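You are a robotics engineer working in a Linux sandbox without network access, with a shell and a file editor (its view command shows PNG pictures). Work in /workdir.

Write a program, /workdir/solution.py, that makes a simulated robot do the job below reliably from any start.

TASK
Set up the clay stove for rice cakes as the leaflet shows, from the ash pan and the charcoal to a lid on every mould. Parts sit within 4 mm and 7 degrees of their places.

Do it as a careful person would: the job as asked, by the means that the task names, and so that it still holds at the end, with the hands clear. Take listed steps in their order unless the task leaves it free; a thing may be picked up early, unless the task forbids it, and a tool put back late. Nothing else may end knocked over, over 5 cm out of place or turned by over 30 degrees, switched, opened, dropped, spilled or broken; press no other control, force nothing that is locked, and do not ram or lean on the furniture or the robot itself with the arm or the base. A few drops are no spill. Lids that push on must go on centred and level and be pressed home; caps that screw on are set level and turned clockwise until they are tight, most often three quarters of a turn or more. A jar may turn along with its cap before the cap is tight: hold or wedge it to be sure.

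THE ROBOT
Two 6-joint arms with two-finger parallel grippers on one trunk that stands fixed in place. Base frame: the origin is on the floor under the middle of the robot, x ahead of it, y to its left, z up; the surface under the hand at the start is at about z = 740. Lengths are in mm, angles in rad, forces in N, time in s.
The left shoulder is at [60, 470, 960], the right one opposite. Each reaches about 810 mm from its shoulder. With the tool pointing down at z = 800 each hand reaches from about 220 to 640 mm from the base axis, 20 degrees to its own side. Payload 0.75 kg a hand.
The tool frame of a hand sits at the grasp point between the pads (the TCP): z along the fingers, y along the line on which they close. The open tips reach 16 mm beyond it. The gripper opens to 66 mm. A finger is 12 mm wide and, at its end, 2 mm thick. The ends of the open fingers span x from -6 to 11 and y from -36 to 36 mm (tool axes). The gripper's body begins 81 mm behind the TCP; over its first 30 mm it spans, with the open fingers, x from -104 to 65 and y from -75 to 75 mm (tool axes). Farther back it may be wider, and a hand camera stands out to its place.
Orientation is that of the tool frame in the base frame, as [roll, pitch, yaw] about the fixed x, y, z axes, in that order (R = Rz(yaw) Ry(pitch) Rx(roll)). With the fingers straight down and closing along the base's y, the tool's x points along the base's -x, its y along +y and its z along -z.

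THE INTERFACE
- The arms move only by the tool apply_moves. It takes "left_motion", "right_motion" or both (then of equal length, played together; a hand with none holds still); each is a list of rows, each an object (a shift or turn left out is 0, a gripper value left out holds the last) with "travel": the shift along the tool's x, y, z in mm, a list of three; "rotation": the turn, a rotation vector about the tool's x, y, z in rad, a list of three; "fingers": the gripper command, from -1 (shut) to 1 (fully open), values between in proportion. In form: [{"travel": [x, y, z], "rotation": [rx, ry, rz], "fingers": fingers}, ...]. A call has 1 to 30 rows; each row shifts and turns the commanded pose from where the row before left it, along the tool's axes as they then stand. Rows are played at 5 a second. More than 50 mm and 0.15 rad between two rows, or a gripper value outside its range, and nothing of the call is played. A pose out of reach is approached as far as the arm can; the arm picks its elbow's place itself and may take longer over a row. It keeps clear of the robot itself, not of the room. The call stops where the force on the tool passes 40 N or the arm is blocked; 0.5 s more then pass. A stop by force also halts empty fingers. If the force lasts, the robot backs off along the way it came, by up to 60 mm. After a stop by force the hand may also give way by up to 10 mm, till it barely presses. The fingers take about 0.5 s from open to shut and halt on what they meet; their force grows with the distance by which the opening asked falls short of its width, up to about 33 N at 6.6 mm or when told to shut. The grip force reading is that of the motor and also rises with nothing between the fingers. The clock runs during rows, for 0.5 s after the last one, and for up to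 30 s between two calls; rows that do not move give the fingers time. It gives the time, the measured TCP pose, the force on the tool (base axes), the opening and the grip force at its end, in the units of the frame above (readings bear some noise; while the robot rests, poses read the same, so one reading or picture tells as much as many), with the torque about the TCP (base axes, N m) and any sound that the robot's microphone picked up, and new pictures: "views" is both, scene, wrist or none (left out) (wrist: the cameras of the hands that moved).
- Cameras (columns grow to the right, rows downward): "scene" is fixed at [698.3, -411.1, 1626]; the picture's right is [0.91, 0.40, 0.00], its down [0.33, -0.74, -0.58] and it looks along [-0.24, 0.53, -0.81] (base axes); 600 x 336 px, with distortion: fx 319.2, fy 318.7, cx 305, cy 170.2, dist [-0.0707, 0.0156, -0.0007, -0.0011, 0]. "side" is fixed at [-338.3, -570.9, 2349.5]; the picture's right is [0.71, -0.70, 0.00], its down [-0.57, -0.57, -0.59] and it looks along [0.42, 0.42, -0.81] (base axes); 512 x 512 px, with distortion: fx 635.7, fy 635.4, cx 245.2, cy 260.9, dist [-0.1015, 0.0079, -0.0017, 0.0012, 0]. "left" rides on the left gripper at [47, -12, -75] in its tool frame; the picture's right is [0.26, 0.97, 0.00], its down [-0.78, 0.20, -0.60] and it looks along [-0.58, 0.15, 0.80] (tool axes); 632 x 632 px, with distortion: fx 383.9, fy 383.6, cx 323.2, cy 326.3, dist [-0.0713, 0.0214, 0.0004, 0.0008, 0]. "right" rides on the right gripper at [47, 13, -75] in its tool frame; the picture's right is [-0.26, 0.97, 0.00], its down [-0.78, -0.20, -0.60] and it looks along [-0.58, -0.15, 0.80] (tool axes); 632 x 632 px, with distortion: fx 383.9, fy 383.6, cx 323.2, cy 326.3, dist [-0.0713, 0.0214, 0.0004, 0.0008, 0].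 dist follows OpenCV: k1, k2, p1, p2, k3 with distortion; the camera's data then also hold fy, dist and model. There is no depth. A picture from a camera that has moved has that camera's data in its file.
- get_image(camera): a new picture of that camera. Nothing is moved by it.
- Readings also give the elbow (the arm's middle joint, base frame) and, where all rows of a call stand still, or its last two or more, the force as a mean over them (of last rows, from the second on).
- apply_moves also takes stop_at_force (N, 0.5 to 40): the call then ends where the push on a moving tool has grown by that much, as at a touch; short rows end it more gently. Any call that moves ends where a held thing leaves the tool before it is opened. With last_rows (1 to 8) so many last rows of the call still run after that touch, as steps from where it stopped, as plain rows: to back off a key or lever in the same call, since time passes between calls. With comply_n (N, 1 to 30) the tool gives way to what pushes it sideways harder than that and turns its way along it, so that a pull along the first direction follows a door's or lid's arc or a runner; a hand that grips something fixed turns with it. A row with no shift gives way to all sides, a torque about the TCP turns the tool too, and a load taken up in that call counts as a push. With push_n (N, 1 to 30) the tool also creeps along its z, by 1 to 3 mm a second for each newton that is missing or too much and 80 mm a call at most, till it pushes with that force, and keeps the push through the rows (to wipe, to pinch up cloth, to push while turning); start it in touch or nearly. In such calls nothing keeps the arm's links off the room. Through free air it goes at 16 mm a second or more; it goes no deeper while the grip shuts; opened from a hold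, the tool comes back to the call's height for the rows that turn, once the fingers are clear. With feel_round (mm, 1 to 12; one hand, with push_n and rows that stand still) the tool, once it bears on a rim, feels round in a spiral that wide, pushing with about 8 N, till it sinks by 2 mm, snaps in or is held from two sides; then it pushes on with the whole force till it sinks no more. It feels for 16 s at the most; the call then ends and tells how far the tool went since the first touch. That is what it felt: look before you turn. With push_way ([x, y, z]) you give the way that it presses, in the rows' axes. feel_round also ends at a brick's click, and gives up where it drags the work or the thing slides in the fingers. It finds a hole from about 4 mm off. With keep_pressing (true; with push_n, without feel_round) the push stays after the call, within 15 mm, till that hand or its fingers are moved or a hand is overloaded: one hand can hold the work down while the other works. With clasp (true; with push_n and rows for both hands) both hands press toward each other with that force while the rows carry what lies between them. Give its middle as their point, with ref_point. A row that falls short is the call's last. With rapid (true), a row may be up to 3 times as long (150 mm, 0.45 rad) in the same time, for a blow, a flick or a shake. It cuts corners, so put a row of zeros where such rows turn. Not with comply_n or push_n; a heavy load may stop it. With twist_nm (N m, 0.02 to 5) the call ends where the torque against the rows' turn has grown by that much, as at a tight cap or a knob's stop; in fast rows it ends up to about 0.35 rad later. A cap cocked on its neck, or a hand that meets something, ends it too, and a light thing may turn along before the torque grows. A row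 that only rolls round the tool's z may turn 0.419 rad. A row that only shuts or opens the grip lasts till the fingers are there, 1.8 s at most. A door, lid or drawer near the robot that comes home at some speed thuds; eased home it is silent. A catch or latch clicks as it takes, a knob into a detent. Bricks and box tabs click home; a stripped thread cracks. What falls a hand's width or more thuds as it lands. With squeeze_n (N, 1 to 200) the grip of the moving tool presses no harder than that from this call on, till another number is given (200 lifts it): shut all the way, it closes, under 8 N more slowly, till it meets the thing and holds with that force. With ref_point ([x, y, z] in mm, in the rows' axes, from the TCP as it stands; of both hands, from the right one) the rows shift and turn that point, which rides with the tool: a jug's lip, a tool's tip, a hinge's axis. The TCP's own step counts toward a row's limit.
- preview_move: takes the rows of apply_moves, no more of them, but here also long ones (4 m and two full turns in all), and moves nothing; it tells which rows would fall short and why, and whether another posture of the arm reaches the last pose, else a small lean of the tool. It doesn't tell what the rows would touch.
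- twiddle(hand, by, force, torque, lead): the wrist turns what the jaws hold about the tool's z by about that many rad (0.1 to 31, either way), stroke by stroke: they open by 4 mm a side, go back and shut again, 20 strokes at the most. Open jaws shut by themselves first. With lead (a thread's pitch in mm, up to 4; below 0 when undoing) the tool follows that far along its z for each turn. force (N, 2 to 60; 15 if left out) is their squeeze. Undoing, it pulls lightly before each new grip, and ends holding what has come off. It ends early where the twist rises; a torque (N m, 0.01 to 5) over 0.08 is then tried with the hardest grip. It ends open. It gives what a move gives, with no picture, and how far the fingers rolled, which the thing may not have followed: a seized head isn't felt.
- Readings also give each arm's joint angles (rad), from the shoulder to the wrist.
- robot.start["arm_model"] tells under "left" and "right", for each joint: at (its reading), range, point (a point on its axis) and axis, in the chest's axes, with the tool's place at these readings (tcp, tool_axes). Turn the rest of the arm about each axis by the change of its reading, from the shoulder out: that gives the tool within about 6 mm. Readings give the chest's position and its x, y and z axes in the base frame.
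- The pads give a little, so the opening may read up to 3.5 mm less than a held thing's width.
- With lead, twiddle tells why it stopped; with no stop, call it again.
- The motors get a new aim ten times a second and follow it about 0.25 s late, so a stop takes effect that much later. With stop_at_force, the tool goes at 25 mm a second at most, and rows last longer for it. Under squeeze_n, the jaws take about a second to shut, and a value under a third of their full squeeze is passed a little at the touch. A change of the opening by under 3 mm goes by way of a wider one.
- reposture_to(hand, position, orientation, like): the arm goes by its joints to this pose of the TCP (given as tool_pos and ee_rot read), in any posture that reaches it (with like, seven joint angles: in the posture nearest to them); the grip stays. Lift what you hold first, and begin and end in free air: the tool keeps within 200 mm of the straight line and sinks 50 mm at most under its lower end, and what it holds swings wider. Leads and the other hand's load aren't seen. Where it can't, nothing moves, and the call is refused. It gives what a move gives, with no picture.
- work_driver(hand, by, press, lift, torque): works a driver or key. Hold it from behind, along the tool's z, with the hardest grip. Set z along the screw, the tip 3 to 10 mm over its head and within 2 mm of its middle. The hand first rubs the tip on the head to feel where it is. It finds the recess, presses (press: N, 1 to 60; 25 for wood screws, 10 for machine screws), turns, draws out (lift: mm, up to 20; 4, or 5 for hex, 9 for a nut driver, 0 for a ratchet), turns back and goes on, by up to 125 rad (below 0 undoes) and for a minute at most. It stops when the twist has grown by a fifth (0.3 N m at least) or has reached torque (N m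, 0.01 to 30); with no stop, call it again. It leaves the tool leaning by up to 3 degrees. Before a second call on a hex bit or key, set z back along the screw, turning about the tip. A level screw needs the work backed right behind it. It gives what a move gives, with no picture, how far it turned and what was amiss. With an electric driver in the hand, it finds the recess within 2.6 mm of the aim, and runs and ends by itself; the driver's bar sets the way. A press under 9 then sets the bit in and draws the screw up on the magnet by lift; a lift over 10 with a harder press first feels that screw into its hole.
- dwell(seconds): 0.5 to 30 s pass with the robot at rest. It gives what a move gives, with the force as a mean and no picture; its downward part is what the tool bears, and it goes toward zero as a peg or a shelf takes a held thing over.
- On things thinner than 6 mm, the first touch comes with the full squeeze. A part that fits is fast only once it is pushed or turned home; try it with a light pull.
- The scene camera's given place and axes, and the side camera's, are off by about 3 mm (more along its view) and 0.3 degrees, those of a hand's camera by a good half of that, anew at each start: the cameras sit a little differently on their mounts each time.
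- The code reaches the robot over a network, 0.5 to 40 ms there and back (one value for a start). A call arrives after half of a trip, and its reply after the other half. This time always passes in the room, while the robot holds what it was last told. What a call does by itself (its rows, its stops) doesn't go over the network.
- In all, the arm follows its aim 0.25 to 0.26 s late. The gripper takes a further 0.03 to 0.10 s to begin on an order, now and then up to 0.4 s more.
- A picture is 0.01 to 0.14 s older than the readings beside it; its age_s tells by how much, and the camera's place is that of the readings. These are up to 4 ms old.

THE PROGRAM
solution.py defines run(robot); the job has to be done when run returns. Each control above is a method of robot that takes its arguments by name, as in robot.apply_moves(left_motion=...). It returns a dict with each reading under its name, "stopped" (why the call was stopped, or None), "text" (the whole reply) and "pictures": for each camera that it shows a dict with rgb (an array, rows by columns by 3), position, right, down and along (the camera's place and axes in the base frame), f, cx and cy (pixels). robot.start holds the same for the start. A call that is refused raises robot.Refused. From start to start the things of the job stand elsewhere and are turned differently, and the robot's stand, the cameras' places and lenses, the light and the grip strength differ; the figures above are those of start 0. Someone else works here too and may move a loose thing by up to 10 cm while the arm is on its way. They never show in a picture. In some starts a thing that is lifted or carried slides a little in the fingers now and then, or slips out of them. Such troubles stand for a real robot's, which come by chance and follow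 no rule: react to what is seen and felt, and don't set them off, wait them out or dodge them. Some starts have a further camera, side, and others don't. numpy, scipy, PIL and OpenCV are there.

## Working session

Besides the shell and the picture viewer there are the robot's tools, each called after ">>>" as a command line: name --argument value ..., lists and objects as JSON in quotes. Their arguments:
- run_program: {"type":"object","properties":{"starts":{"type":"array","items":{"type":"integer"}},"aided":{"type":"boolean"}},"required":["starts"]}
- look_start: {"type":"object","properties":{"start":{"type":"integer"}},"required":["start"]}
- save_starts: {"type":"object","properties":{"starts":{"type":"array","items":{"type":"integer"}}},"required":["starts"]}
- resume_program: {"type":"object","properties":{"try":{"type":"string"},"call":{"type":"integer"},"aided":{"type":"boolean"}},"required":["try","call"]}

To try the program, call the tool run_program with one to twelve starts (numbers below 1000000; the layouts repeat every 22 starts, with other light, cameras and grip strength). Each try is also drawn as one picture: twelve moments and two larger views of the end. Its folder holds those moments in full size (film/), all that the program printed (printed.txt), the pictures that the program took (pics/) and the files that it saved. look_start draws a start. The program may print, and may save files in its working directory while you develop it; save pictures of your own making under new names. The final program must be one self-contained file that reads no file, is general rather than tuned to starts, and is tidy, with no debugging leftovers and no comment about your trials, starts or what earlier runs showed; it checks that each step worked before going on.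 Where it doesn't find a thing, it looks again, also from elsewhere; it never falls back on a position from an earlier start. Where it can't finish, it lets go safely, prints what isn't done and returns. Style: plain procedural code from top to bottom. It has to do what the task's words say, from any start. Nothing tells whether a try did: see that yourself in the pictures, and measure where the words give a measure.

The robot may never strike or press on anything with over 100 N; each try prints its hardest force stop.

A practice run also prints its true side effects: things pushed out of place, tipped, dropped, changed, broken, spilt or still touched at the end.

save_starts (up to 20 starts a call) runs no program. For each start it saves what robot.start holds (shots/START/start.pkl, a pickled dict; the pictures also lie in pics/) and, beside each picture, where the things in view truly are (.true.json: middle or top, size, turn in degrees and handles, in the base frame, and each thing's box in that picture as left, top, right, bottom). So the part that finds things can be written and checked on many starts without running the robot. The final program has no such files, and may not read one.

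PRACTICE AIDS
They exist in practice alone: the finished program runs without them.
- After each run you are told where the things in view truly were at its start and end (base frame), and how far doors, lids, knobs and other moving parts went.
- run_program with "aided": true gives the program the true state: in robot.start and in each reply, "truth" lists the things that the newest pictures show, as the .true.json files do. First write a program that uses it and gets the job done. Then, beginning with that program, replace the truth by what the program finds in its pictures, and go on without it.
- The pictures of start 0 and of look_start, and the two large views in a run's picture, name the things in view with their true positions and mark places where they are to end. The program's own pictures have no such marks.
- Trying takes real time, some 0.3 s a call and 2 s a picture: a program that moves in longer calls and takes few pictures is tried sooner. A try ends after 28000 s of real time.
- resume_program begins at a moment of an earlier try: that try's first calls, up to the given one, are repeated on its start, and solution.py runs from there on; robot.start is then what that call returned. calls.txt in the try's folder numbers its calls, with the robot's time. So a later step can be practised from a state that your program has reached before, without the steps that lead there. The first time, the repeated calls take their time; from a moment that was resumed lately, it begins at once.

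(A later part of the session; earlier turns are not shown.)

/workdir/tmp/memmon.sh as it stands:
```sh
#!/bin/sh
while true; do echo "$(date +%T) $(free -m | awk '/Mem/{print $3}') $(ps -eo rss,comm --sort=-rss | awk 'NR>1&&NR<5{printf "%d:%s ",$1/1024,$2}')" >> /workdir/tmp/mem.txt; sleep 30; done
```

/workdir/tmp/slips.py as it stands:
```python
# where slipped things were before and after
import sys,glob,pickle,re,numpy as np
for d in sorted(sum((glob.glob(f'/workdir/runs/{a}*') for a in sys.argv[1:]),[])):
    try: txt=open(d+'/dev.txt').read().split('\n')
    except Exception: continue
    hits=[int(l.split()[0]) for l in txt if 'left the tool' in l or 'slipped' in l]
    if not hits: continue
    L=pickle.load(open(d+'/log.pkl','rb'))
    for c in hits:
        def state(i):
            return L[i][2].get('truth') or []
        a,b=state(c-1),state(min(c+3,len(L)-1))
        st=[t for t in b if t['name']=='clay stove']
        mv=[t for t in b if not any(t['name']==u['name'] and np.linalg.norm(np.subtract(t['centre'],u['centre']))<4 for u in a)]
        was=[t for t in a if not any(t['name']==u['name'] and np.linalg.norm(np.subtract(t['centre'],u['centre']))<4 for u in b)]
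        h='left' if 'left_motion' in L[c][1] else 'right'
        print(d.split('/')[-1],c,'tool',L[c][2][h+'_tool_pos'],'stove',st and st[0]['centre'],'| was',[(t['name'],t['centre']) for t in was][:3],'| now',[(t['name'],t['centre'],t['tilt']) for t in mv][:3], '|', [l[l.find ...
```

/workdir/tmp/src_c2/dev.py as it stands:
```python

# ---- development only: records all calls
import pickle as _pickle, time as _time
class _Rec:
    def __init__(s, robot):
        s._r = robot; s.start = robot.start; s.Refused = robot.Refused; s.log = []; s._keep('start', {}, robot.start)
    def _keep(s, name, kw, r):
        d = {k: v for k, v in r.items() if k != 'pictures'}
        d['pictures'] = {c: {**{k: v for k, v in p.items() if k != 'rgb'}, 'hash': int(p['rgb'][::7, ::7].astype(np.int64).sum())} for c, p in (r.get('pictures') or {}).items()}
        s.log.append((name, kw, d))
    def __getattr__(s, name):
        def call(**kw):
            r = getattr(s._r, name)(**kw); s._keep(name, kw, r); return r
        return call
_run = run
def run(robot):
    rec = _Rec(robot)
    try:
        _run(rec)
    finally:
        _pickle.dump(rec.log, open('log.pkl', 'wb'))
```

>>> run_program --starts '[96,97,102,103,104,105,106,107,108,109]' --aided true

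```text
start 96: the program ran to its end; ended at 738 s after 436 calls; force stops 0; side effects: none; picture: runs/024_start96/film.png
truly, at the start (base frame, mm): clay stove middle [467.0, 349.0, 800.0], turned -92.0 degrees; ash pan middle [261.0, 509.0, 756.0], turned 10.0 degrees; charcoal basket middle [252.0, 721.0, 768.0], turned -67.0 degrees; mould plate middle [486.0, 700.0, 745.0], turned -106.0 degrees; clay mould middle [255.0, 325.0, 751.0], turned 30.0 degrees; mould lid middle [263.0, 78.0, 757.0], turned -63.0 degrees; clay mould middle [259.0, -74.0, 751.0], turned 155.0 degrees; mould lid middle [274.0, 225.0, 757.0], turned 90.0 degrees; clay mould middle [370.0, -35.0, 751.0], turned -163.0 degrees; mould lid middle [666.0, 83.0, 757.0], turned 101.0 degrees; clay mould middle [454.0, 159.0, 751.0], turned -70.0 degrees; mould lid middle [336.0, -232.0, 757.0], turned -103.0 degrees; clay mould middle [555.0, 26.0, 751.0], turned 15.0 degrees; mould lid middle [658.0, 243.0, 757.0], turned -128.0 degrees; clay mould middle [634.0, -77.0, 751.0], turned 100.0 degrees; mould lid middle [474.0, -159.0, 757.0], turned 96.0 degrees
truly, at the end (base frame, mm): clay stove middle [463.0, 387.0, 800.0], turned -164.0 degrees; ash pan middle [444.0, 459.0, 764.0], turned -164.0 degrees; charcoal basket middle [464.0, 386.0, 812.0], turned -125.0 degrees; mould plate middle [464.0, 388.0, 857.0], turned -164.0 degrees; clay mould middle [463.0, 388.0, 861.0], turned 47.0 degrees; mould lid middle [511.0, 436.0, 884.0], turned -17.0 degrees; clay mould middle [445.0, 452.0, 861.0], turned 126.0 degrees; mould lid middle [464.0, 387.0, 884.0], turned 136.0 degrees; clay mould middle [398.0, 404.0, 861.0], turned -101.0 degrees; mould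 lid middle [417.0, 338.0, 884.0], turned 46.0 degrees; clay mould middle [511.0, 435.0, 861.0], turned -25.0 degrees; mould lid middle [529.0, 369.0, 884.0], turned -42.0 degrees; clay mould middle [416.0, 337.0, 861.0], turned -44.0 degrees; mould lid middle [398.0, 404.0, 884.0], turned -112.0 degrees; clay mould middle [529.0, 370.0, 861.0], turned -132.0 degrees; mould lid middle [482.0, 322.0, 884.0], turned 136.0 degrees
the left arm was stopped: stopped in row 12 (left hand): the held thing left the tool; the commanded pose is now the measured one
the lid slipped out of the fingers
The stove is set up.
clock 737.8 calls 437

start 97: the program ran to its end; ended at 748 s after 433 calls; force stops 1, the hardest at 40 N; side effects: none; picture: runs/024_start97/film.png
truly, at the start (base frame, mm): clay stove middle [490.0, 314.0, 800.0], turned -87.0 degrees; ash pan middle [294.0, 614.0, 756.0], turned 2.0 degrees; charcoal basket middle [294.0, 822.0, 768.0], turned -71.0 degrees; mould plate middle [485.0, 600.0, 745.0], turned -96.0 degrees; clay mould middle [235.0, 273.0, 751.0], turned 60.0 degrees; mould lid middle [356.0, 115.0, 757.0], turned -94.0 degrees; clay mould middle [319.0, -56.0, 751.0], turned 147.0 degrees; mould lid middle [257.0, 459.0, 757.0], turned 104.0 degrees; clay mould middle [342.0, 32.0, 751.0], turned -80.0 degrees; mould lid middle [280.0, -192.0, 757.0], turned -2.0 degrees; mould lid middle [431.0, -248.0, 757.0], turned -69.0 degrees; clay mould middle [451.0, -31.0, 751.0], turned -110.0 degrees; mould lid middle [586.0, 124.0, 757.0], turned -35.0 degrees; clay mould middle [569.0, 14.0, 751.0], turned -44.0 degrees; mould lid middle [668.0, -50.0, 757.0], turned -59.0 degrees; clay mould middle [582.0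, -70.0, 751.0], turned -91.0 degrees
truly, at the end (base frame, mm): clay stove middle [497.0, 331.0, 800.0], turned -36.0 degrees; ash pan middle [455.0, 269.0, 764.0], turned -36.0 degrees; charcoal basket middle [497.0, 332.0, 812.0], turned -153.0 degrees; mould plate middle [498.0, 332.0, 857.0], turned -36.0 degrees; clay mould middle [498.0, 332.0, 861.0], turned -142.0 degrees; mould lid middle [429.0, 339.0, 884.0], turned -67.0 degrees; clay mould middle [525.0, 270.0, 861.0], turned -175.0 degrees; mould lid middle [497.0, 332.0, 884.0], turned 83.0 degrees; clay mould middle [457.0, 277.0, 861.0], turned -105.0 degrees; mould lid middle [566.0, 326.0, 884.0], turned 77.0 degrees; clay mould middle [430.0, 339.0, 861.0], turned -64.0 degrees; mould lid middle [469.0, 394.0, 884.0], turned -25.0 degrees; clay mould middle [565.0, 325.0, 861.0], turned -57.0 degrees; mould lid middle [525.0, 271.0, 884.0], turned -32.0 degrees; clay mould middle [536.0, 387.0, 861.0], turned -5.0 degrees; mould lid middle [536.0, 388.0, 884.0], turned 82.0 degrees
the left arm was stopped: stopped in row 11 (left hand): the held thing left the tool; the commanded pose is now the measured one
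the fingers landed on the lid
the lid has swung in the fingers
the lid slipped out of the fingers
The stove is set up.
clock 747.8 calls 434

start 102: the program ran to its end; ended at 662 s after 406 calls; force stops 0; side effects: none; picture: runs/024_start102/film.png
truly, at the start (base frame, mm): clay stove middle [455.0, 295.0, 800.0], turned -90.0 degrees; ash pan middle [289.0, 570.0, 756.0], turned -16.0 degrees; charcoal basket middle [281.0, 783.0, 768.0], turned -95.0 degrees; mould plate middle [506.0, 622.0, 745.0], turned -93.0 degrees; clay mould middle [253.0, 353.0, 751.0], turned 167.0 degrees; mould lid middle [310.0, -122.0, 757.0], turned -2.0 degrees; clay mould middle [267.0, 211.0, 751.0], turned -114.0 degrees; mould lid middle [355.0, 97.0, 757.0], turned -34.0 degrees; clay mould middle [266.0, -24.0, 751.0], turned -92.0 degrees; mould lid middle [368.0, -18.0, 757.0], turned 79.0 degrees; clay mould middle [462.0, 107.0, 751.0], turned -94.0 degrees; mould lid middle [467.0, -1.0, 757.0], turned -120.0 degrees; clay mould middle [663.0, 126.0, 751.0], turned -25.0 degrees; mould lid middle [558.0, -177.0, 757.0], turned -73.0 degrees; clay mould middle [676.0, 238.0, 751.0], turned 22.0 degrees; mould lid middle [576.0, -78.0, 757.0], turned 76.0 degrees
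truly, at the end (base frame, mm): clay stove middle [456.0, 337.0, 800.0], turned -148.0 degrees; ash pan middle [418.0, 401.0, 764.0], turned -148.0 degrees; charcoal basket middle [458.0, 336.0, 812.0], turned 179.0 degrees; mould plate middle [455.0, 336.0, 857.0], turned -148.0 degrees; clay mould middle [455.0, 336.0, 861.0], turned -56.0 degrees; mould lid middle [424.0, 276.0, 884.0], turned 24.0 degrees; clay mould middle [488.0, 397.0, 861.0], turned -51.0 degrees; mould lid middle [488.0, 397.0, 884.0], turned 11.0 degrees; clay mould middle [420.0, 394.0, 861.0], turned -29.0 degrees; mould lid middle [420.0, 393.0, 884.0], turned 167.0 degrees; clay mould middle [388.0, 334.0, 861.0], turned -46.0 degrees; mould lid middle [388.0, 334.0, 884.0], turned -117.0 degrees; clay mould middle [491.0, 279.0, 861.0], turned -6.0 degrees; mould lid middle [524.0, 339.0, 884.0], turned 20.0 degrees; clay mould middle [424.0, 275.0, 861.0], turned -42.0 degrees; mould lid middle [491.0, 279.0, 884.0], turned 97.0 degrees
the plate slipped out of the fingers
the left arm was stopped: stopped in row 21 (left hand): the held thing left the tool; the commanded pose is now the measured one
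The stove is set up.
clock 662.5 calls 407

start 103: the program ran to its end; ended at 764 s after 460 calls; force stops 0; side effects: none; picture: runs/024_start103/film.png
truly, at the start (base frame, mm): clay stove middle [487.0, 246.0, 800.0], turned -91.0 degrees; ash pan middle [286.0, 442.0, 756.0], turned -167.0 degrees; charcoal basket middle [288.0, 706.0, 768.0], turned -103.0 degrees; mould plate middle [502.0, 583.0, 745.0], turned -97.0 degrees; clay mould middle [244.0, 300.0, 751.0], turned 171.0 degrees; mould lid middle [370.0, -59.0, 757.0], turned -163.0 degrees; clay mould middle [235.0, -91.0, 751.0], turned 14.0 degrees; mould lid middle [358.0, 44.0, 757.0], turned -104.0 degrees; clay mould middle [633.0, -175.0, 751.0], turned 121.0 degrees; mould lid middle [545.0, -297.0, 757.0], turned 146.0 degrees; clay mould middle [455.0, 64.0, 751.0], turned -86.0 degrees; mould lid middle [257.0, 77.0, 757.0], turned 15.0 degrees; clay mould middle [516.0, -15.0, 751.0], turned 12.0 degrees; mould lid middle [537.0, 70.0, 757.0], turned -90.0 degrees; clay mould middle [667.0, 79.0, 751.0], turned 103.0 degrees; mould lid middle [527.0, -113.0, 757.0], turned -119.0 degrees
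truly, at the end (base frame, mm): clay stove middle [446.0, 281.0, 800.0], turned -151.0 degrees; ash pan middle [410.0, 346.0, 764.0], turned -151.0 degrees; charcoal basket middle [446.0, 281.0, 812.0], turned 179.0 degrees; mould plate middle [447.0, 282.0, 857.0], turned -151.0 degrees; clay mould middle [446.0, 281.0, 861.0], turned -55.0 degrees; mould lid middle [412.0, 341.0, 884.0], turned -119.0 degrees; clay mould middle [412.0, 340.0, 861.0], turned 179.0 degrees; mould lid middle [483.0, 339.0, 884.0], turned -59.0 degrees; clay mould middle [514.0, 280.0, 861.0], turned 11.0 degrees; mould lid middle [515.0, 279.0, 884.0], turned -139.0 degrees; clay mould middle [482.0, 339.0, 861.0], turned -25.0 degrees; mould lid middle [448.0, 281.0, 884.0], turned 46.0 degrees; clay mould middle [379.0, 282.0, 861.0], turned 71.0 degrees; mould lid middle [378.0, 282.0, 884.0], turned -78.0 degrees; clay mould middle [479.0, 221.0, 861.0], turned 52.0 degrees; mould lid middle [411.0, 222.0, 884.0], turned -75.0 degrees
the left arm was stopped: stopped in row 10 (left hand): the held thing left the tool; the commanded pose is now the measured one
the mould is not where it was seen
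The stove is set up.
clock 763.7 calls 461

start 104: the program ran to its end; ended at 774 s after 438 calls; force stops 0; side effects: none; picture: runs/024_start104/film.png
truly, at the start (base frame, mm): clay stove middle [441.0, 281.0, 800.0], turned -86.0 degrees; ash pan middle [243.0, 478.0, 756.0], turned 1.0 degrees; charcoal basket middle [284.0, 706.0, 768.0], turned 83.0 degrees; mould plate middle [487.0, 577.0, 745.0], turned -93.0 degrees; clay mould middle [248.0, 224.0, 751.0], turned 11.0 degrees; mould lid middle [270.0, 93.0, 757.0], turned -168.0 degrees; clay mould middle [343.0, -134.0, 751.0], turned -143.0 degrees; mould lid middle [523.0, -163.0, 757.0], turned -93.0 degrees; clay mould middle [325.0, -8.0, 751.0], turned -111.0 degrees; mould lid middle [393.0, -233.0, 757.0], turned -102.0 degrees; clay mould middle [645.0, 150.0, 751.0], turned -17.0 degrees; mould lid middle [417.0, 64.0, 757.0], turned -153.0 degrees; clay mould middle [446.0, -139.0, 751.0], turned -83.0 degrees; mould lid middle [626.0, -118.0, 757.0], turned 18.0 degrees; clay mould middle [541.0, 14.0, 751.0], turned -80.0 degrees; mould lid middle [442.0, -27.0, 757.0], turned 105.0 degrees
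truly, at the end (base frame, mm): clay stove middle [438.0, 283.0, 800.0], turned -163.0 degrees; ash pan middle [417.0, 354.0, 764.0], turned -162.0 degrees; charcoal basket middle [439.0, 284.0, 812.0], turned 10.0 degrees; mould plate middle [438.0, 282.0, 857.0], turned -163.0 degrees; clay mould middle [438.0, 283.0, 861.0], turned 103.0 degrees; mould lid middle [484.0, 331.0, 884.0], turned -122.0 degrees; clay mould middle [372.0, 298.0, 861.0], turned -80.0 degrees; mould lid middle [458.0, 217.0, 884.0], turned -32.0 degrees; clay mould middle [484.0, 332.0, 861.0], turned -49.0 degrees; mould lid middle [391.0, 232.0, 884.0], turned -41.0 degrees; clay mould middle [392.0, 232.0, 861.0], turned -91.0 degrees; mould lid middle [418.0, 347.0, 884.0], turned -122.0 degrees; clay mould middle [457.0, 218.0, 861.0], turned -36.0 degrees; mould lid middle [504.0, 267.0, 884.0], turned 64.0 degrees; clay mould middle [418.0, 346.0, 861.0], turned -63.0 degrees; mould lid middle [372.0, 297.0, 884.0], turned 119.0 degrees
The stove is set up.
clock 774.4 calls 439

start 105: the program ran to its end; ended at 621 s after 362 calls; force stops 0; side effects: none; picture: runs/024_start105/film.png
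truly, at the start (base frame, mm): clay stove middle [481.0, 348.0, 800.0], turned -88.0 degrees; ash pan middle [272.0, 505.0, 756.0], turned -12.0 degrees; charcoal basket middle [298.0, 726.0, 768.0], turned -6.0 degrees; mould plate middle [496.0, 688.0, 745.0], turned 89.0 degrees; clay mould middle [284.0, 253.0, 751.0], turned 119.0 degrees; mould lid middle [264.0, -22.0, 757.0], turned -76.0 degrees; clay mould middle [580.0, 110.0, 751.0], turned 91.0 degrees; mould lid middle [268.0, -134.0, 757.0], turned 179.0 degrees; clay mould middle [357.0, 32.0, 751.0], turned -90.0 degrees; mould lid middle [249.0, 138.0, 757.0], turned -24.0 degrees; clay mould middle [498.0, 126.0, 751.0], turned -100.0 degrees; mould lid middle [381.0, -159.0, 757.0], turned -5.0 degrees; clay mould middle [612.0, -116.0, 751.0], turned 83.0 degrees; mould lid middle [345.0, 142.0, 757.0], turned 132.0 degrees; clay mould middle [514.0, -12.0, 751.0], turned -127.0 degrees; mould lid middle [729.0, 241.0, 757.0], turned 35.0 degrees
truly, at the end (base frame, mm): clay stove middle [485.0, 359.0, 800.0], turned -143.0 degrees; ash pan middle [441.0, 420.0, 764.0], turned -143.0 degrees; charcoal basket middle [485.0, 359.0, 812.0], turned -59.0 degrees; mould plate middle [485.0, 360.0, 857.0], turned 37.0 degrees; clay mould middle [485.0, 359.0, 861.0], turned 156.0 degrees; mould lid middle [418.0, 350.0, 884.0], turned -38.0 degrees; clay mould middle [417.0, 351.0, 861.0], turned 143.0 degrees; mould lid middle [457.0, 296.0, 884.0], turned -114.0 degrees; clay mould middle [512.0, 422.0, 861.0], turned -8.0 degrees; mould lid middle [511.0, 422.0, 884.0], turned 117.0 degrees; clay mould middle [444.0, 414.0, 861.0], turned -78.0 degrees; mould lid middle [526.0, 305.0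, 884.0], turned 38.0 degrees; clay mould middle [551.0, 368.0, 861.0], turned -180.0 degrees; mould lid middle [445.0, 415.0, 884.0], turned 168.0 degrees; clay mould middle [457.0, 297.0, 861.0], turned -165.0 degrees; mould lid middle [553.0, 368.0, 884.0], turned 105.0 degrees
The stove is set up.
clock 621.1 calls 363

start 106: the program ran to its end; ended at 941 s after 607 calls; force stops 0; side effects: none; picture: runs/024_start106/film.png
truly, at the start (base frame, mm): clay stove middle [554.0, 141.0, 800.0], turned -90.0 degrees; ash pan middle [315.0, 418.0, 756.0], turned -4.0 degrees; charcoal basket middle [383.0, 660.0, 768.0], turned -154.0 degrees; mould plate middle [532.0, 449.0, 745.0], turned 176.0 degrees; clay mould middle [306.0, 145.0, 751.0], turned 28.0 degrees; mould lid middle [301.0, -47.0, 757.0], turned -27.0 degrees; clay mould middle [305.0, -351.0, 751.0], turned 18.0 degrees; mould lid middle [435.0, -55.0, 757.0], turned -25.0 degrees; clay mould middle [391.0, -204.0, 751.0], turned 96.0 degrees; mould lid middle [302.0, -180.0, 757.0], turned -116.0 degrees; clay mould middle [570.0, -119.0, 751.0], turned 158.0 degrees; mould lid middle [677.0, -138.0, 757.0], turned -141.0 degrees; clay mould middle [484.0, -178.0, 751.0], turned -104.0 degrees; mould lid middle [578.0, -33.0, 757.0], turned -85.0 degrees; clay mould middle [612.0, -288.0, 751.0], turned 10.0 degrees; mould lid middle [587.0, -206.0, 757.0], turned -90.0 degrees
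truly, at the end (base frame, mm): clay stove middle [554.0, 141.0, 800.0], turned -90.0 degrees; ash pan middle [479.0, 140.0, 764.0], turned -89.0 degrees; charcoal basket middle [555.0, 140.0, 812.0], turned 146.0 degrees; mould plate middle [555.0, 142.0, 857.0], turned 90.0 degrees; clay mould middle [555.0, 140.0, 861.0], turned 7.0 degrees; mould lid middle [589.0, 80.0, 884.0], turned 7.0 degrees; clay mould middle [521.0, 201.0, 861.0], turned 112.0 degrees; mould lid middle [622.0, 140.0, 884.0], turned -11.0 degrees; clay mould middle [589.0, 81.0, 861.0], turned 173.0 degrees; mould lid middle [589.0, 200.0, 884.0], turned -71.0 degrees; clay mould middle [588.0, 201.0, 861.0], turned -140.0 degrees; mould lid middle [521.0, 82.0, 884.0], turned -49.0 degrees; clay mould middle [623.0, 141.0, 861.0], turned -75.0 degrees; mould lid middle [521.0, 200.0, 884.0], turned -16.0 degrees; clay mould middle [520.0, 83.0, 861.0], turned 56.0 degrees; mould lid middle [486.0, 140.0, 884.0], turned -30.0 degrees
the fingers missed the mould
the mould is not where it was seen
the lid has swung in the fingers
The stove is set up.
clock 940.6 calls 608

start 107: the program ran to its end; ended at 723 s after 410 calls; force stops 0; side effects: none; picture: runs/024_start107/film.png
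truly, at the start (base frame, mm): clay stove middle [495.0, 219.0, 800.0], turned -94.0 degrees; ash pan middle [317.0, 455.0, 756.0], turned 9.0 degrees; charcoal basket middle [288.0, 648.0, 768.0], turned 119.0 degrees; mould plate middle [504.0, 542.0, 745.0], turned -91.0 degrees; clay mould middle [295.0, 199.0, 751.0], turned -32.0 degrees; mould lid middle [450.0, -161.0, 757.0], turned -78.0 degrees; clay mould middle [298.0, -267.0, 751.0], turned -4.0 degrees; mould lid middle [370.0, 32.0, 757.0], turned -91.0 degrees; clay mould middle [373.0, -49.0, 751.0], turned -94.0 degrees; mould lid middle [348.0, -169.0, 757.0], turned -80.0 degrees; clay mould middle [279.0, 84.0, 751.0], turned 115.0 degrees; mould lid middle [457.0, 6.0, 757.0], turned -103.0 degrees; clay mould middle [260.0, -139.0, 751.0], turned -30.0 degrees; mould lid middle [561.0, 25.0, 757.0], turned -60.0 degrees; clay mould middle [602.0, -93.0, 751.0], turned 163.0 degrees; mould lid middle [616.0, -290.0, 757.0], turned 164.0 degrees
truly, at the end (base frame, mm): clay stove middle [496.0, 260.0, 800.0], turned -155.0 degrees; ash pan middle [465.0, 328.0, 764.0], turned -154.0 degrees; charcoal basket middle [496.0, 260.0, 812.0], turned 40.0 degrees; mould plate middle [497.0, 260.0, 857.0], turned -155.0 degrees; clay mould middle [496.0, 261.0, 861.0], turned 55.0 degrees; mould lid middle [525.0, 198.0, 884.0], turned -22.0 degrees; clay mould middle [457.0, 204.0, 861.0], turned -53.0 degrees; mould lid middle [497.0, 261.0, 884.0], turned -65.0 degrees; clay mould middle [467.0, 322.0, 861.0], turned -52.0 degrees; mould lid middle [457.0, 204.0, 884.0], turned -49.0 degrees; clay mould middle [536.0, 315.0, 861.0], turned -175.0 degrees; mould lid middle [468.0, 322.0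, 884.0], turned -76.0 degrees; clay mould middle [429.0, 266.0, 861.0], turned 86.0 degrees; mould lid middle [429.0, 266.0, 884.0], turned -48.0 degrees; clay mould middle [525.0, 200.0, 861.0], turned -126.0 degrees; mould lid middle [564.0, 254.0, 884.0], turned -140.0 degrees
the plate is not where it was seen
The stove is set up.
clock 723.0 calls 411

start 108: the program ran to its end; ended at 813 s after 475 calls; force stops 0; side effects: none; picture: runs/024_start108/film.png
truly, at the start (base frame, mm): clay stove middle [474.0, 229.0, 800.0], turned -86.0 degrees; ash pan middle [259.0, 434.0, 756.0], turned -19.0 degrees; charcoal basket middle [279.0, 622.0, 768.0], turned 117.0 degrees; mould plate middle [490.0, 546.0, 745.0], turned -92.0 degrees; clay mould middle [263.0, 263.0, 751.0], turned -30.0 degrees; mould lid middle [479.0, -288.0, 757.0], turned -52.0 degrees; clay mould middle [284.0, -127.0, 751.0], turned 67.0 degrees; mould lid middle [453.0, 35.0, 757.0], turned -74.0 degrees; clay mould middle [485.0, -119.0, 751.0], turned 13.0 degrees; mould lid middle [262.0, -233.0, 757.0], turned -60.0 degrees; clay mould middle [277.0, 119.0, 751.0], turned -8.0 degrees; mould lid middle [369.0, 9.0, 757.0], turned -82.0 degrees; clay mould middle [632.0, -183.0, 751.0], turned -127.0 degrees; mould lid middle [388.0, -149.0, 757.0], turned 142.0 degrees; clay mould middle [560.0, 20.0, 751.0], turned 65.0 degrees; mould lid middle [674.0, 77.0, 757.0], turned -103.0 degrees
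truly, at the end (base frame, mm): clay stove middle [472.0, 271.0, 800.0], turned -147.0 degrees; ash pan middle [433.0, 335.0, 764.0], turned -147.0 degrees; charcoal basket middle [471.0, 271.0, 812.0], turned 58.0 degrees; mould plate middle [472.0, 272.0, 857.0], turned -147.0 degrees; clay mould middle [472.0, 271.0, 861.0], turned 93.0 degrees; mould lid middle [541.0, 275.0, 884.0], turned 71.0 degrees; clay mould middle [435.0, 328.0, 861.0], turned 119.0 degrees; mould lid middle [436.0, 328.0, 884.0], turned -52.0 degrees; clay mould middle [441.0, 211.0, 861.0], turned -12.0 degrees; mould lid middle [510.0, 213.0, 884.0], turned 8.0 degrees; clay mould middle [505.0, 332.0, 861.0], turned 71.0 degrees; mould lid middle [504.0, 333.0, 884.0], turned -64.0 degrees; clay mould middle [540.0, 275.0, 861.0], turned -109.0 degrees; mould lid middle [406.0, 267.0, 884.0], turned 173.0 degrees; clay mould middle [406.0, 268.0, 861.0], turned 126.0 degrees; mould lid middle [441.0, 211.0, 884.0], turned -157.0 degrees
the left arm was stopped: stopped in row 5 (left hand): the held thing left the tool; the commanded pose is now the measured one
the right arm was stopped: stopped in row 10 (right hand): the held thing left the tool; the commanded pose is now the measured one
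the right arm was stopped: stopped in row 11 (right hand): the held thing left the tool; the commanded pose is now the measured one
The stove is set up.
clock 812.8 calls 476

start 109: the program ran to its end; ended at 646 s after 361 calls; force stops 0; side effects: none; picture: runs/024_start109/film.png
truly, at the start (base frame, mm): clay stove middle [436.0, 341.0, 800.0], turned -90.0 degrees; ash pan middle [239.0, 452.0, 756.0], turned 180.0 degrees; charcoal basket middle [308.0, 822.0, 768.0], turned 78.0 degrees; mould plate middle [480.0, 610.0, 745.0], turned -90.0 degrees; clay mould middle [261.0, 160.0, 751.0], turned -108.0 degrees; mould lid middle [247.0, 291.0, 757.0], turned 146.0 degrees; clay mould middle [275.0, -61.0, 751.0], turned -94.0 degrees; mould lid middle [361.0, 144.0, 757.0], turned 25.0 degrees; clay mould middle [421.0, -183.0, 751.0], turned 21.0 degrees; mould lid middle [292.0, 26.0, 757.0], turned -110.0 degrees; clay mould middle [674.0, 149.0, 751.0], turned 30.0 degrees; mould lid middle [440.0, 23.0, 757.0], turned -87.0 degrees; clay mould middle [522.0, -10.0, 751.0], turned -92.0 degrees; mould lid middle [660.0, 252.0, 757.0], turned -82.0 degrees; clay mould middle [527.0, -166.0, 751.0], turned 27.0 degrees; mould lid middle [552.0, 166.0, 757.0], turned 97.0 degrees
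truly, at the end (base frame, mm): clay stove middle [447.0, 340.0, 800.0], turned -166.0 degrees; ash pan middle [429.0, 412.0, 764.0], turned -165.0 degrees; charcoal basket middle [446.0, 340.0, 812.0], turned 3.0 degrees; mould plate middle [447.0, 340.0, 857.0], turned -166.0 degrees; clay mould middle [447.0, 339.0, 861.0], turned -79.0 degrees; mould lid middle [448.0, 341.0, 884.0], turned -62.0 degrees; clay mould middle [496.0, 388.0, 861.0], turned -35.0 degrees; mould lid middle [496.0, 387.0, 884.0], turned 65.0 degrees; clay mould middle [463.0, 274.0, 861.0], turned 81.0 degrees; mould lid middle [432.0, 406.0, 884.0], turned -65.0 degrees; clay mould middle [397.0, 292.0, 861.0], turned -18.0 degrees; mould lid middle [463.0, 274.0, 884.0], turned -73.0 degrees; clay mould middle [382.0, 359.0, 861.0], turned -48.0 degrees; mould lid middle [513.0, 321.0, 884.0], turned -84.0 degrees; clay mould middle [512.0, 322.0, 861.0], turned 102.0 degrees; mould lid middle [397.0, 292.0, 884.0], turned 100.0 degrees
The stove is set up.
clock 645.8 calls 362
```

```bash
cd /workdir && python tmp/chk.py 024 | cut -c1-112 && python tmp/slips.py 024 | cut -c1-220; sort -k2 -n tmp/mem.txt | tail -2
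```

```text
024_start96 L8 737 s pan 1.6/0 basket 1.4/0 plate 1.4/0 mould 1.2/0 lid 1.6/0 dyaw 0 | in 2 | takes 31 | ['118 !
024_start97 L9 747 s pan 2.5/0 basket 1.0/0 plate 1.4/0 mould 1.4/0 lid 2.6/0 dyaw 0 | in 2 | takes 29 | ['300 !
024_start102 L14 662 s pan 1.7/0 basket 2.2/0 plate 1.4/0 mould 2.1/0 lid 1.5/0 dyaw 0 | in 2 | takes 26 | ['87 
024_start103 L15 763 s pan 0.0/0 basket 0.0/0 plate 1.4/0 mould 1.2/0 lid 2.1/0 dyaw 0 | in 2 | takes 30 | ['40 
024_start104 L16 774 s pan 0.7/0 basket 1.4/0 plate 1.0/0 mould 1.8/0 lid 1.6/0 dyaw 0 | in 2 | takes 29 | [] 0
024_start105 L17 621 s pan 1.8/0 basket 0.0/0 plate 1.0/0 mould 1.6/0 lid 2.0/0 dyaw 0 | in 2 | takes 25 | [] 0
024_start106 L18 940 s pan 1.2/0 basket 1.4/0 plate 1.4/0 mould 1.7/0 lid 2.5/0 dyaw 0 | in 2 | takes 35 | ['160
024_start107 L19 723 s pan 0.8/0 basket 0.0/0 plate 1.0/0 mould 1.5/0 lid 1.4/0 dyaw 0 | in 2 | takes 29 | ['45 
024_start108 L20 812 s pan 2.2/0 basket 1.0/0 plate 1.0/0 mould 2.3/0 lid 2.0/0 dyaw 0 | in 2 | takes 30 | ['214
024_start109 L21 645 s pan 0.1/0 basket 1.0/0 plate 0.0/0 mould 1.5/0 lid 1.5/0 dyaw 0 | in 2 | takes 26 | [] 0
024_start102 87 tool [501.0, 654.9, 807.1] stove [456.0, 337.0, 800.0] | was [] | now [] | !! The stove is set up.
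024_start102 287 tool [438.8, 302.3, 972.0] stove [456.0, 337.0, 800.0] | was [('mould lid', [369.0, -19.0, 794.0])] | now [('mould lid', [439.0, 280.0, 890.0], 0)] | !! The stove is set up.
024_start103 40 tool [288.1, 504.8, 911.5] stove [446.0, 281.0, 800.0] | was [('ash pan', [289.0, 443.0, 794.0])] | now [('ash pan', [266.0, 537.0, 756.0], 0)] | !! The stove is set up.
024_start108 214 tool [306.2, 102.7, 807.7] stove [472.0, 271.0, 800.0] | was [('clay mould', [300.0, 102.0, 752.0])] | now [('clay mould', [293.0, 101.0, 751.0], 0)] | !! The stove is set up.
024_start108 249 tool [353.5, -118.5, 826.7] stove [472.0, 271.0, 800.0] | was [] | now [] | !! The stove is set up.
024_start108 424 tool [299.9, 7.4, 808.9] stove [472.0, 271.0, 800.0] | was [('mould lid', [259.0, -235.0, 792.0])] | now [('mould lid', [297.0, -34.0, 757.0], 0)] | !! The stove is set up.
024_start96 118 tool [467.4, 681.5, 895.4] stove [463.0, 387.0, 800.0] | was [('mould plate', [431.0, 765.0, 784.0])] | now [('mould plate', [472.0, 684.0, 745.0], 0)] | !! The stove is set up.
024_start96 369 tool [480.6, -159.3, 815.3] stove [463.0, 387.0, 800.0] | was [] | now [] | !! The stove is set up.
024_start97 300 tool [531.9, 257.6, 943.1] stove [500.0, 330.0, 800.0] | was [('mould lid', [588.0, 125.0, 794.0])] | now [('mould lid', [569.0, 183.0, 757.0], 0)] | !! The stove is set up.
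024_start97 397 tool [435.9, -245.6, 814.1] stove [497.0, 331.0, 800.0] | was [] | now [] | !! The stove is set up.sort: cannot read: tmp/mem.txt: No such file or directory
```

```bash
cd /workdir; ls runs | tail -12; ls -la tmp/memmon.sh tmp/mem.txt; ps -eo pid,rss,cmd --sort=-rss | head -5 | cut -c1-150; free -m | head -2; cat src/p[0-9]*.py src/devlog.py src/dev.py | diff -q - solution.py && echo built; grep -A12 '!! the fingers landed' runs/024_start97/dev.txt | cut -c1-170
```

```text
023_start98
023_start99
024_start102
024_start103
024_start104
024_start105
024_start106
024_start107
024_start108
024_start109
024_start96
024_start97
-rwxr-xr-x 1 agent agent 197 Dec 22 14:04 tmp/memmon.sh
  PID   RSS CMD
    1 13496 /process_api --firecracker-init --addr 0.0.0.0:2024 --max-ws-buffer-size 32768 --block-local-connections --log-vsock-port 5002 --control-v
25217  3936 ps -eo pid,rss,cmd --sort=-rss
25219  3376 cut -c1-150
               total        used        free      shared  buff/cache   available
Mem:            3984         309        3749          13         100        3675
built
312 !! the fingers landed on the lid
317 take L t22 [st83 mo65] lid [566 178 740] S1.00 clock 537
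323   hold L t22 [ 4.1  0.2 -1.3  0.4 -0.6  0. ] S0.79 op 16.7 []
324   hold L t21 [-8.1 -1.   0.1 -1.7 20.  -0.1] S0.85 op 16.7 [st84 mo97 mo96]
324 !! the lid has swung in the fingers
327   hold L t42 [-7.9 -0.9  0.6 -2.  23.6  0. ] S0.88 op 16.7 []
332 take L t0 [] lid [476 139 740] S1.00 clock 567
338   hold L t0 [ 2.9  0.2  1.5  0.4 -1.1 -0.1] S1.00 op 16.5 []
339   hold L t1 [ 2.8  0.2  1.3  0.5 -2.1 -0.1] S1.00 op 16.5 [st73 mo96 mo90 mo90 li100]
340   hold L t2 [ 2.8  0.2  1.4  0.5 -1.6 -0.1] S1.00 op 16.5 [st72 mo72 li97]
345   down [0.4 0.4 2.5] tips 24.5
348   sits lid [-0.9  0.7 -0.1] astray 1.7 lean 0.4 turn 0.0 L t1 [st74 mo91 mo86 mo80 li100 li100] S1.00
349 take L t32 [] lid [ 276 -193  740] S0.88 clock 592ls: cannot access 'tmp/mem.txt': No such file or directory
```

View /workdir/runs/024_start108/film.png

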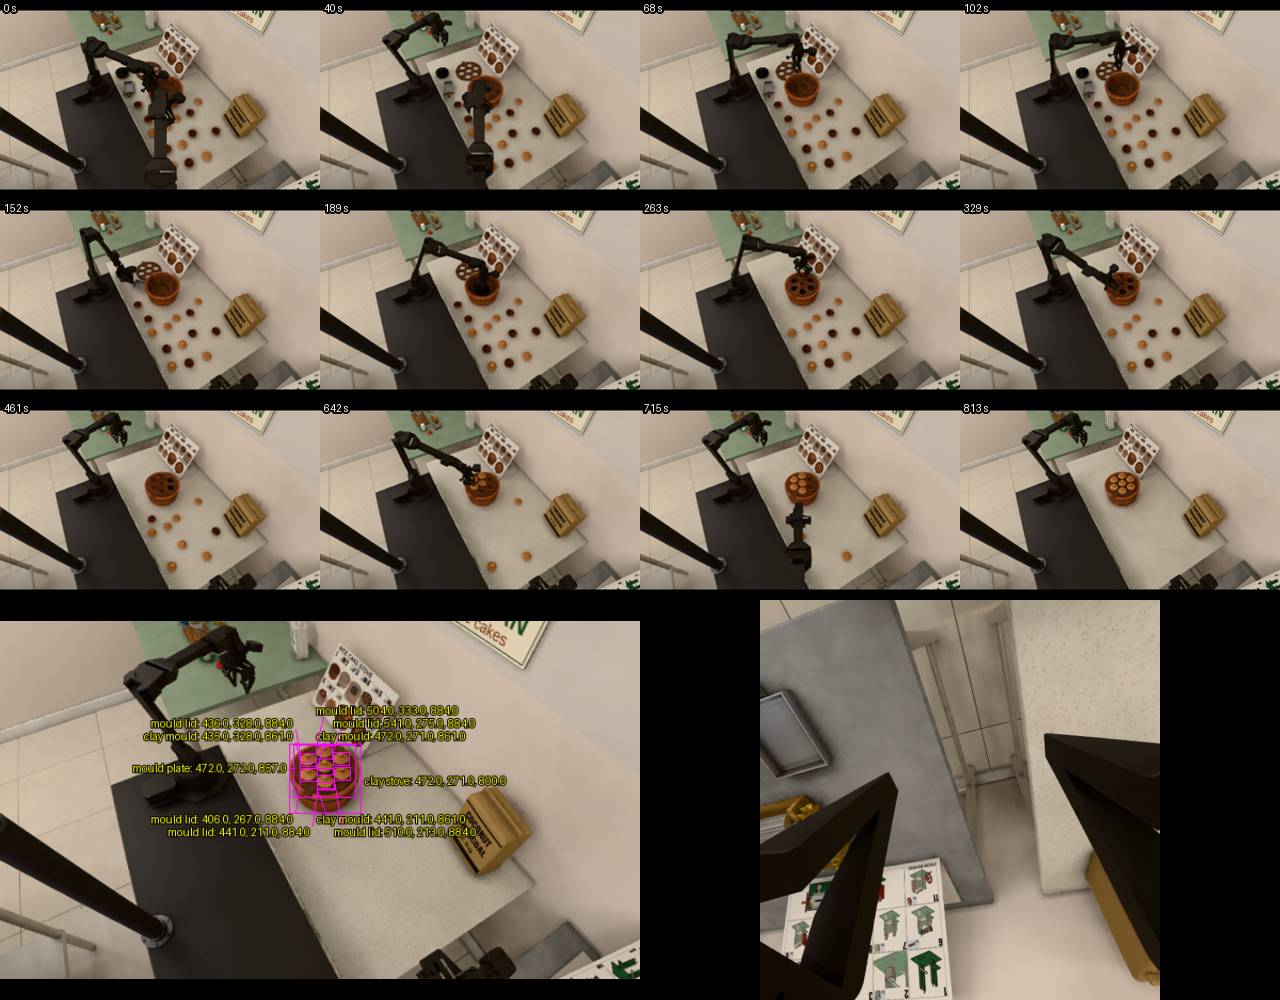

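```bash
cd /workdir; ls; ls src tmp | head -100; wc -l src/*.py solution.py; cat build.sh
```

```text
__pycache__
build.sh
pics
runs
shots
solution.py
src
start0
tmp
src:
dev.py
devlog.py
p1_motion.py
p2_vision.py
p3_plan.py
p4_work.py
p5_main.py

tmp:
M.pkl
a.txt
acc.py
b2.py
b3.py
base.py
bundle.py
calls.py
chk.py
col2.py
collect.py
crop.py
e1.py
e2.py
e3.py
e4.py
e5.py
e70.py
e71.py
e80.py
e81.py
e82.py
e90.py
e91.py
ed.py
exp.py
exp_drop.py
exp_mode_drops.py
fake.py
fakeall.out
fakeall.sh
fakelib.py
geo.py
groups.py
kin.py
lag.py
lag_test.py
lay.py
ld.py
lf.py
lm.py
m.png
m2.png
memmon.sh
mont.py
mv.py
off.py
ov
ov.py
panV.pkl
plate_views.pkl
prof
prog.py
prog_r.py
res.py
resume.pkl
rl.py
rp.py
slips.py
src_015
src_016
src_017
src_018
src_021
src_c2
st.py
stuck0.pkl
stuck1.pkl
stuck10.pkl
stuck11.pkl
stuck12.pkl
stuck13.pkl
stuck14.pkl
stuck15.pkl
stuck16.pkl
stuck17.pkl
stuck18.pkl
stuck19.pkl
stuck2.pkl
stuck20.pkl
stuck21.pkl
stuck3.pkl
stuck4.pkl
stuck5.pkl
stuck6.pkl
stuck7.pkl
stuck8.pkl
stuck9.pkl
summ.py
survey_test.py
    48 src/dev.py
    17 src/devlog.py
   348 src/p1_motion.py
   670 src/p2_vision.py
   254 src/p3_plan.py
   573 src/p4_work.py
   238 src/p5_main.py
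  2148 solution.py
  4296 total
#!/bin/sh
cd /workdir && cat src/p[0-9]*.py src/devlog.py src/dev.py > solution.py && python -c "import ast;ast.parse(open('solution.py').read())"
```

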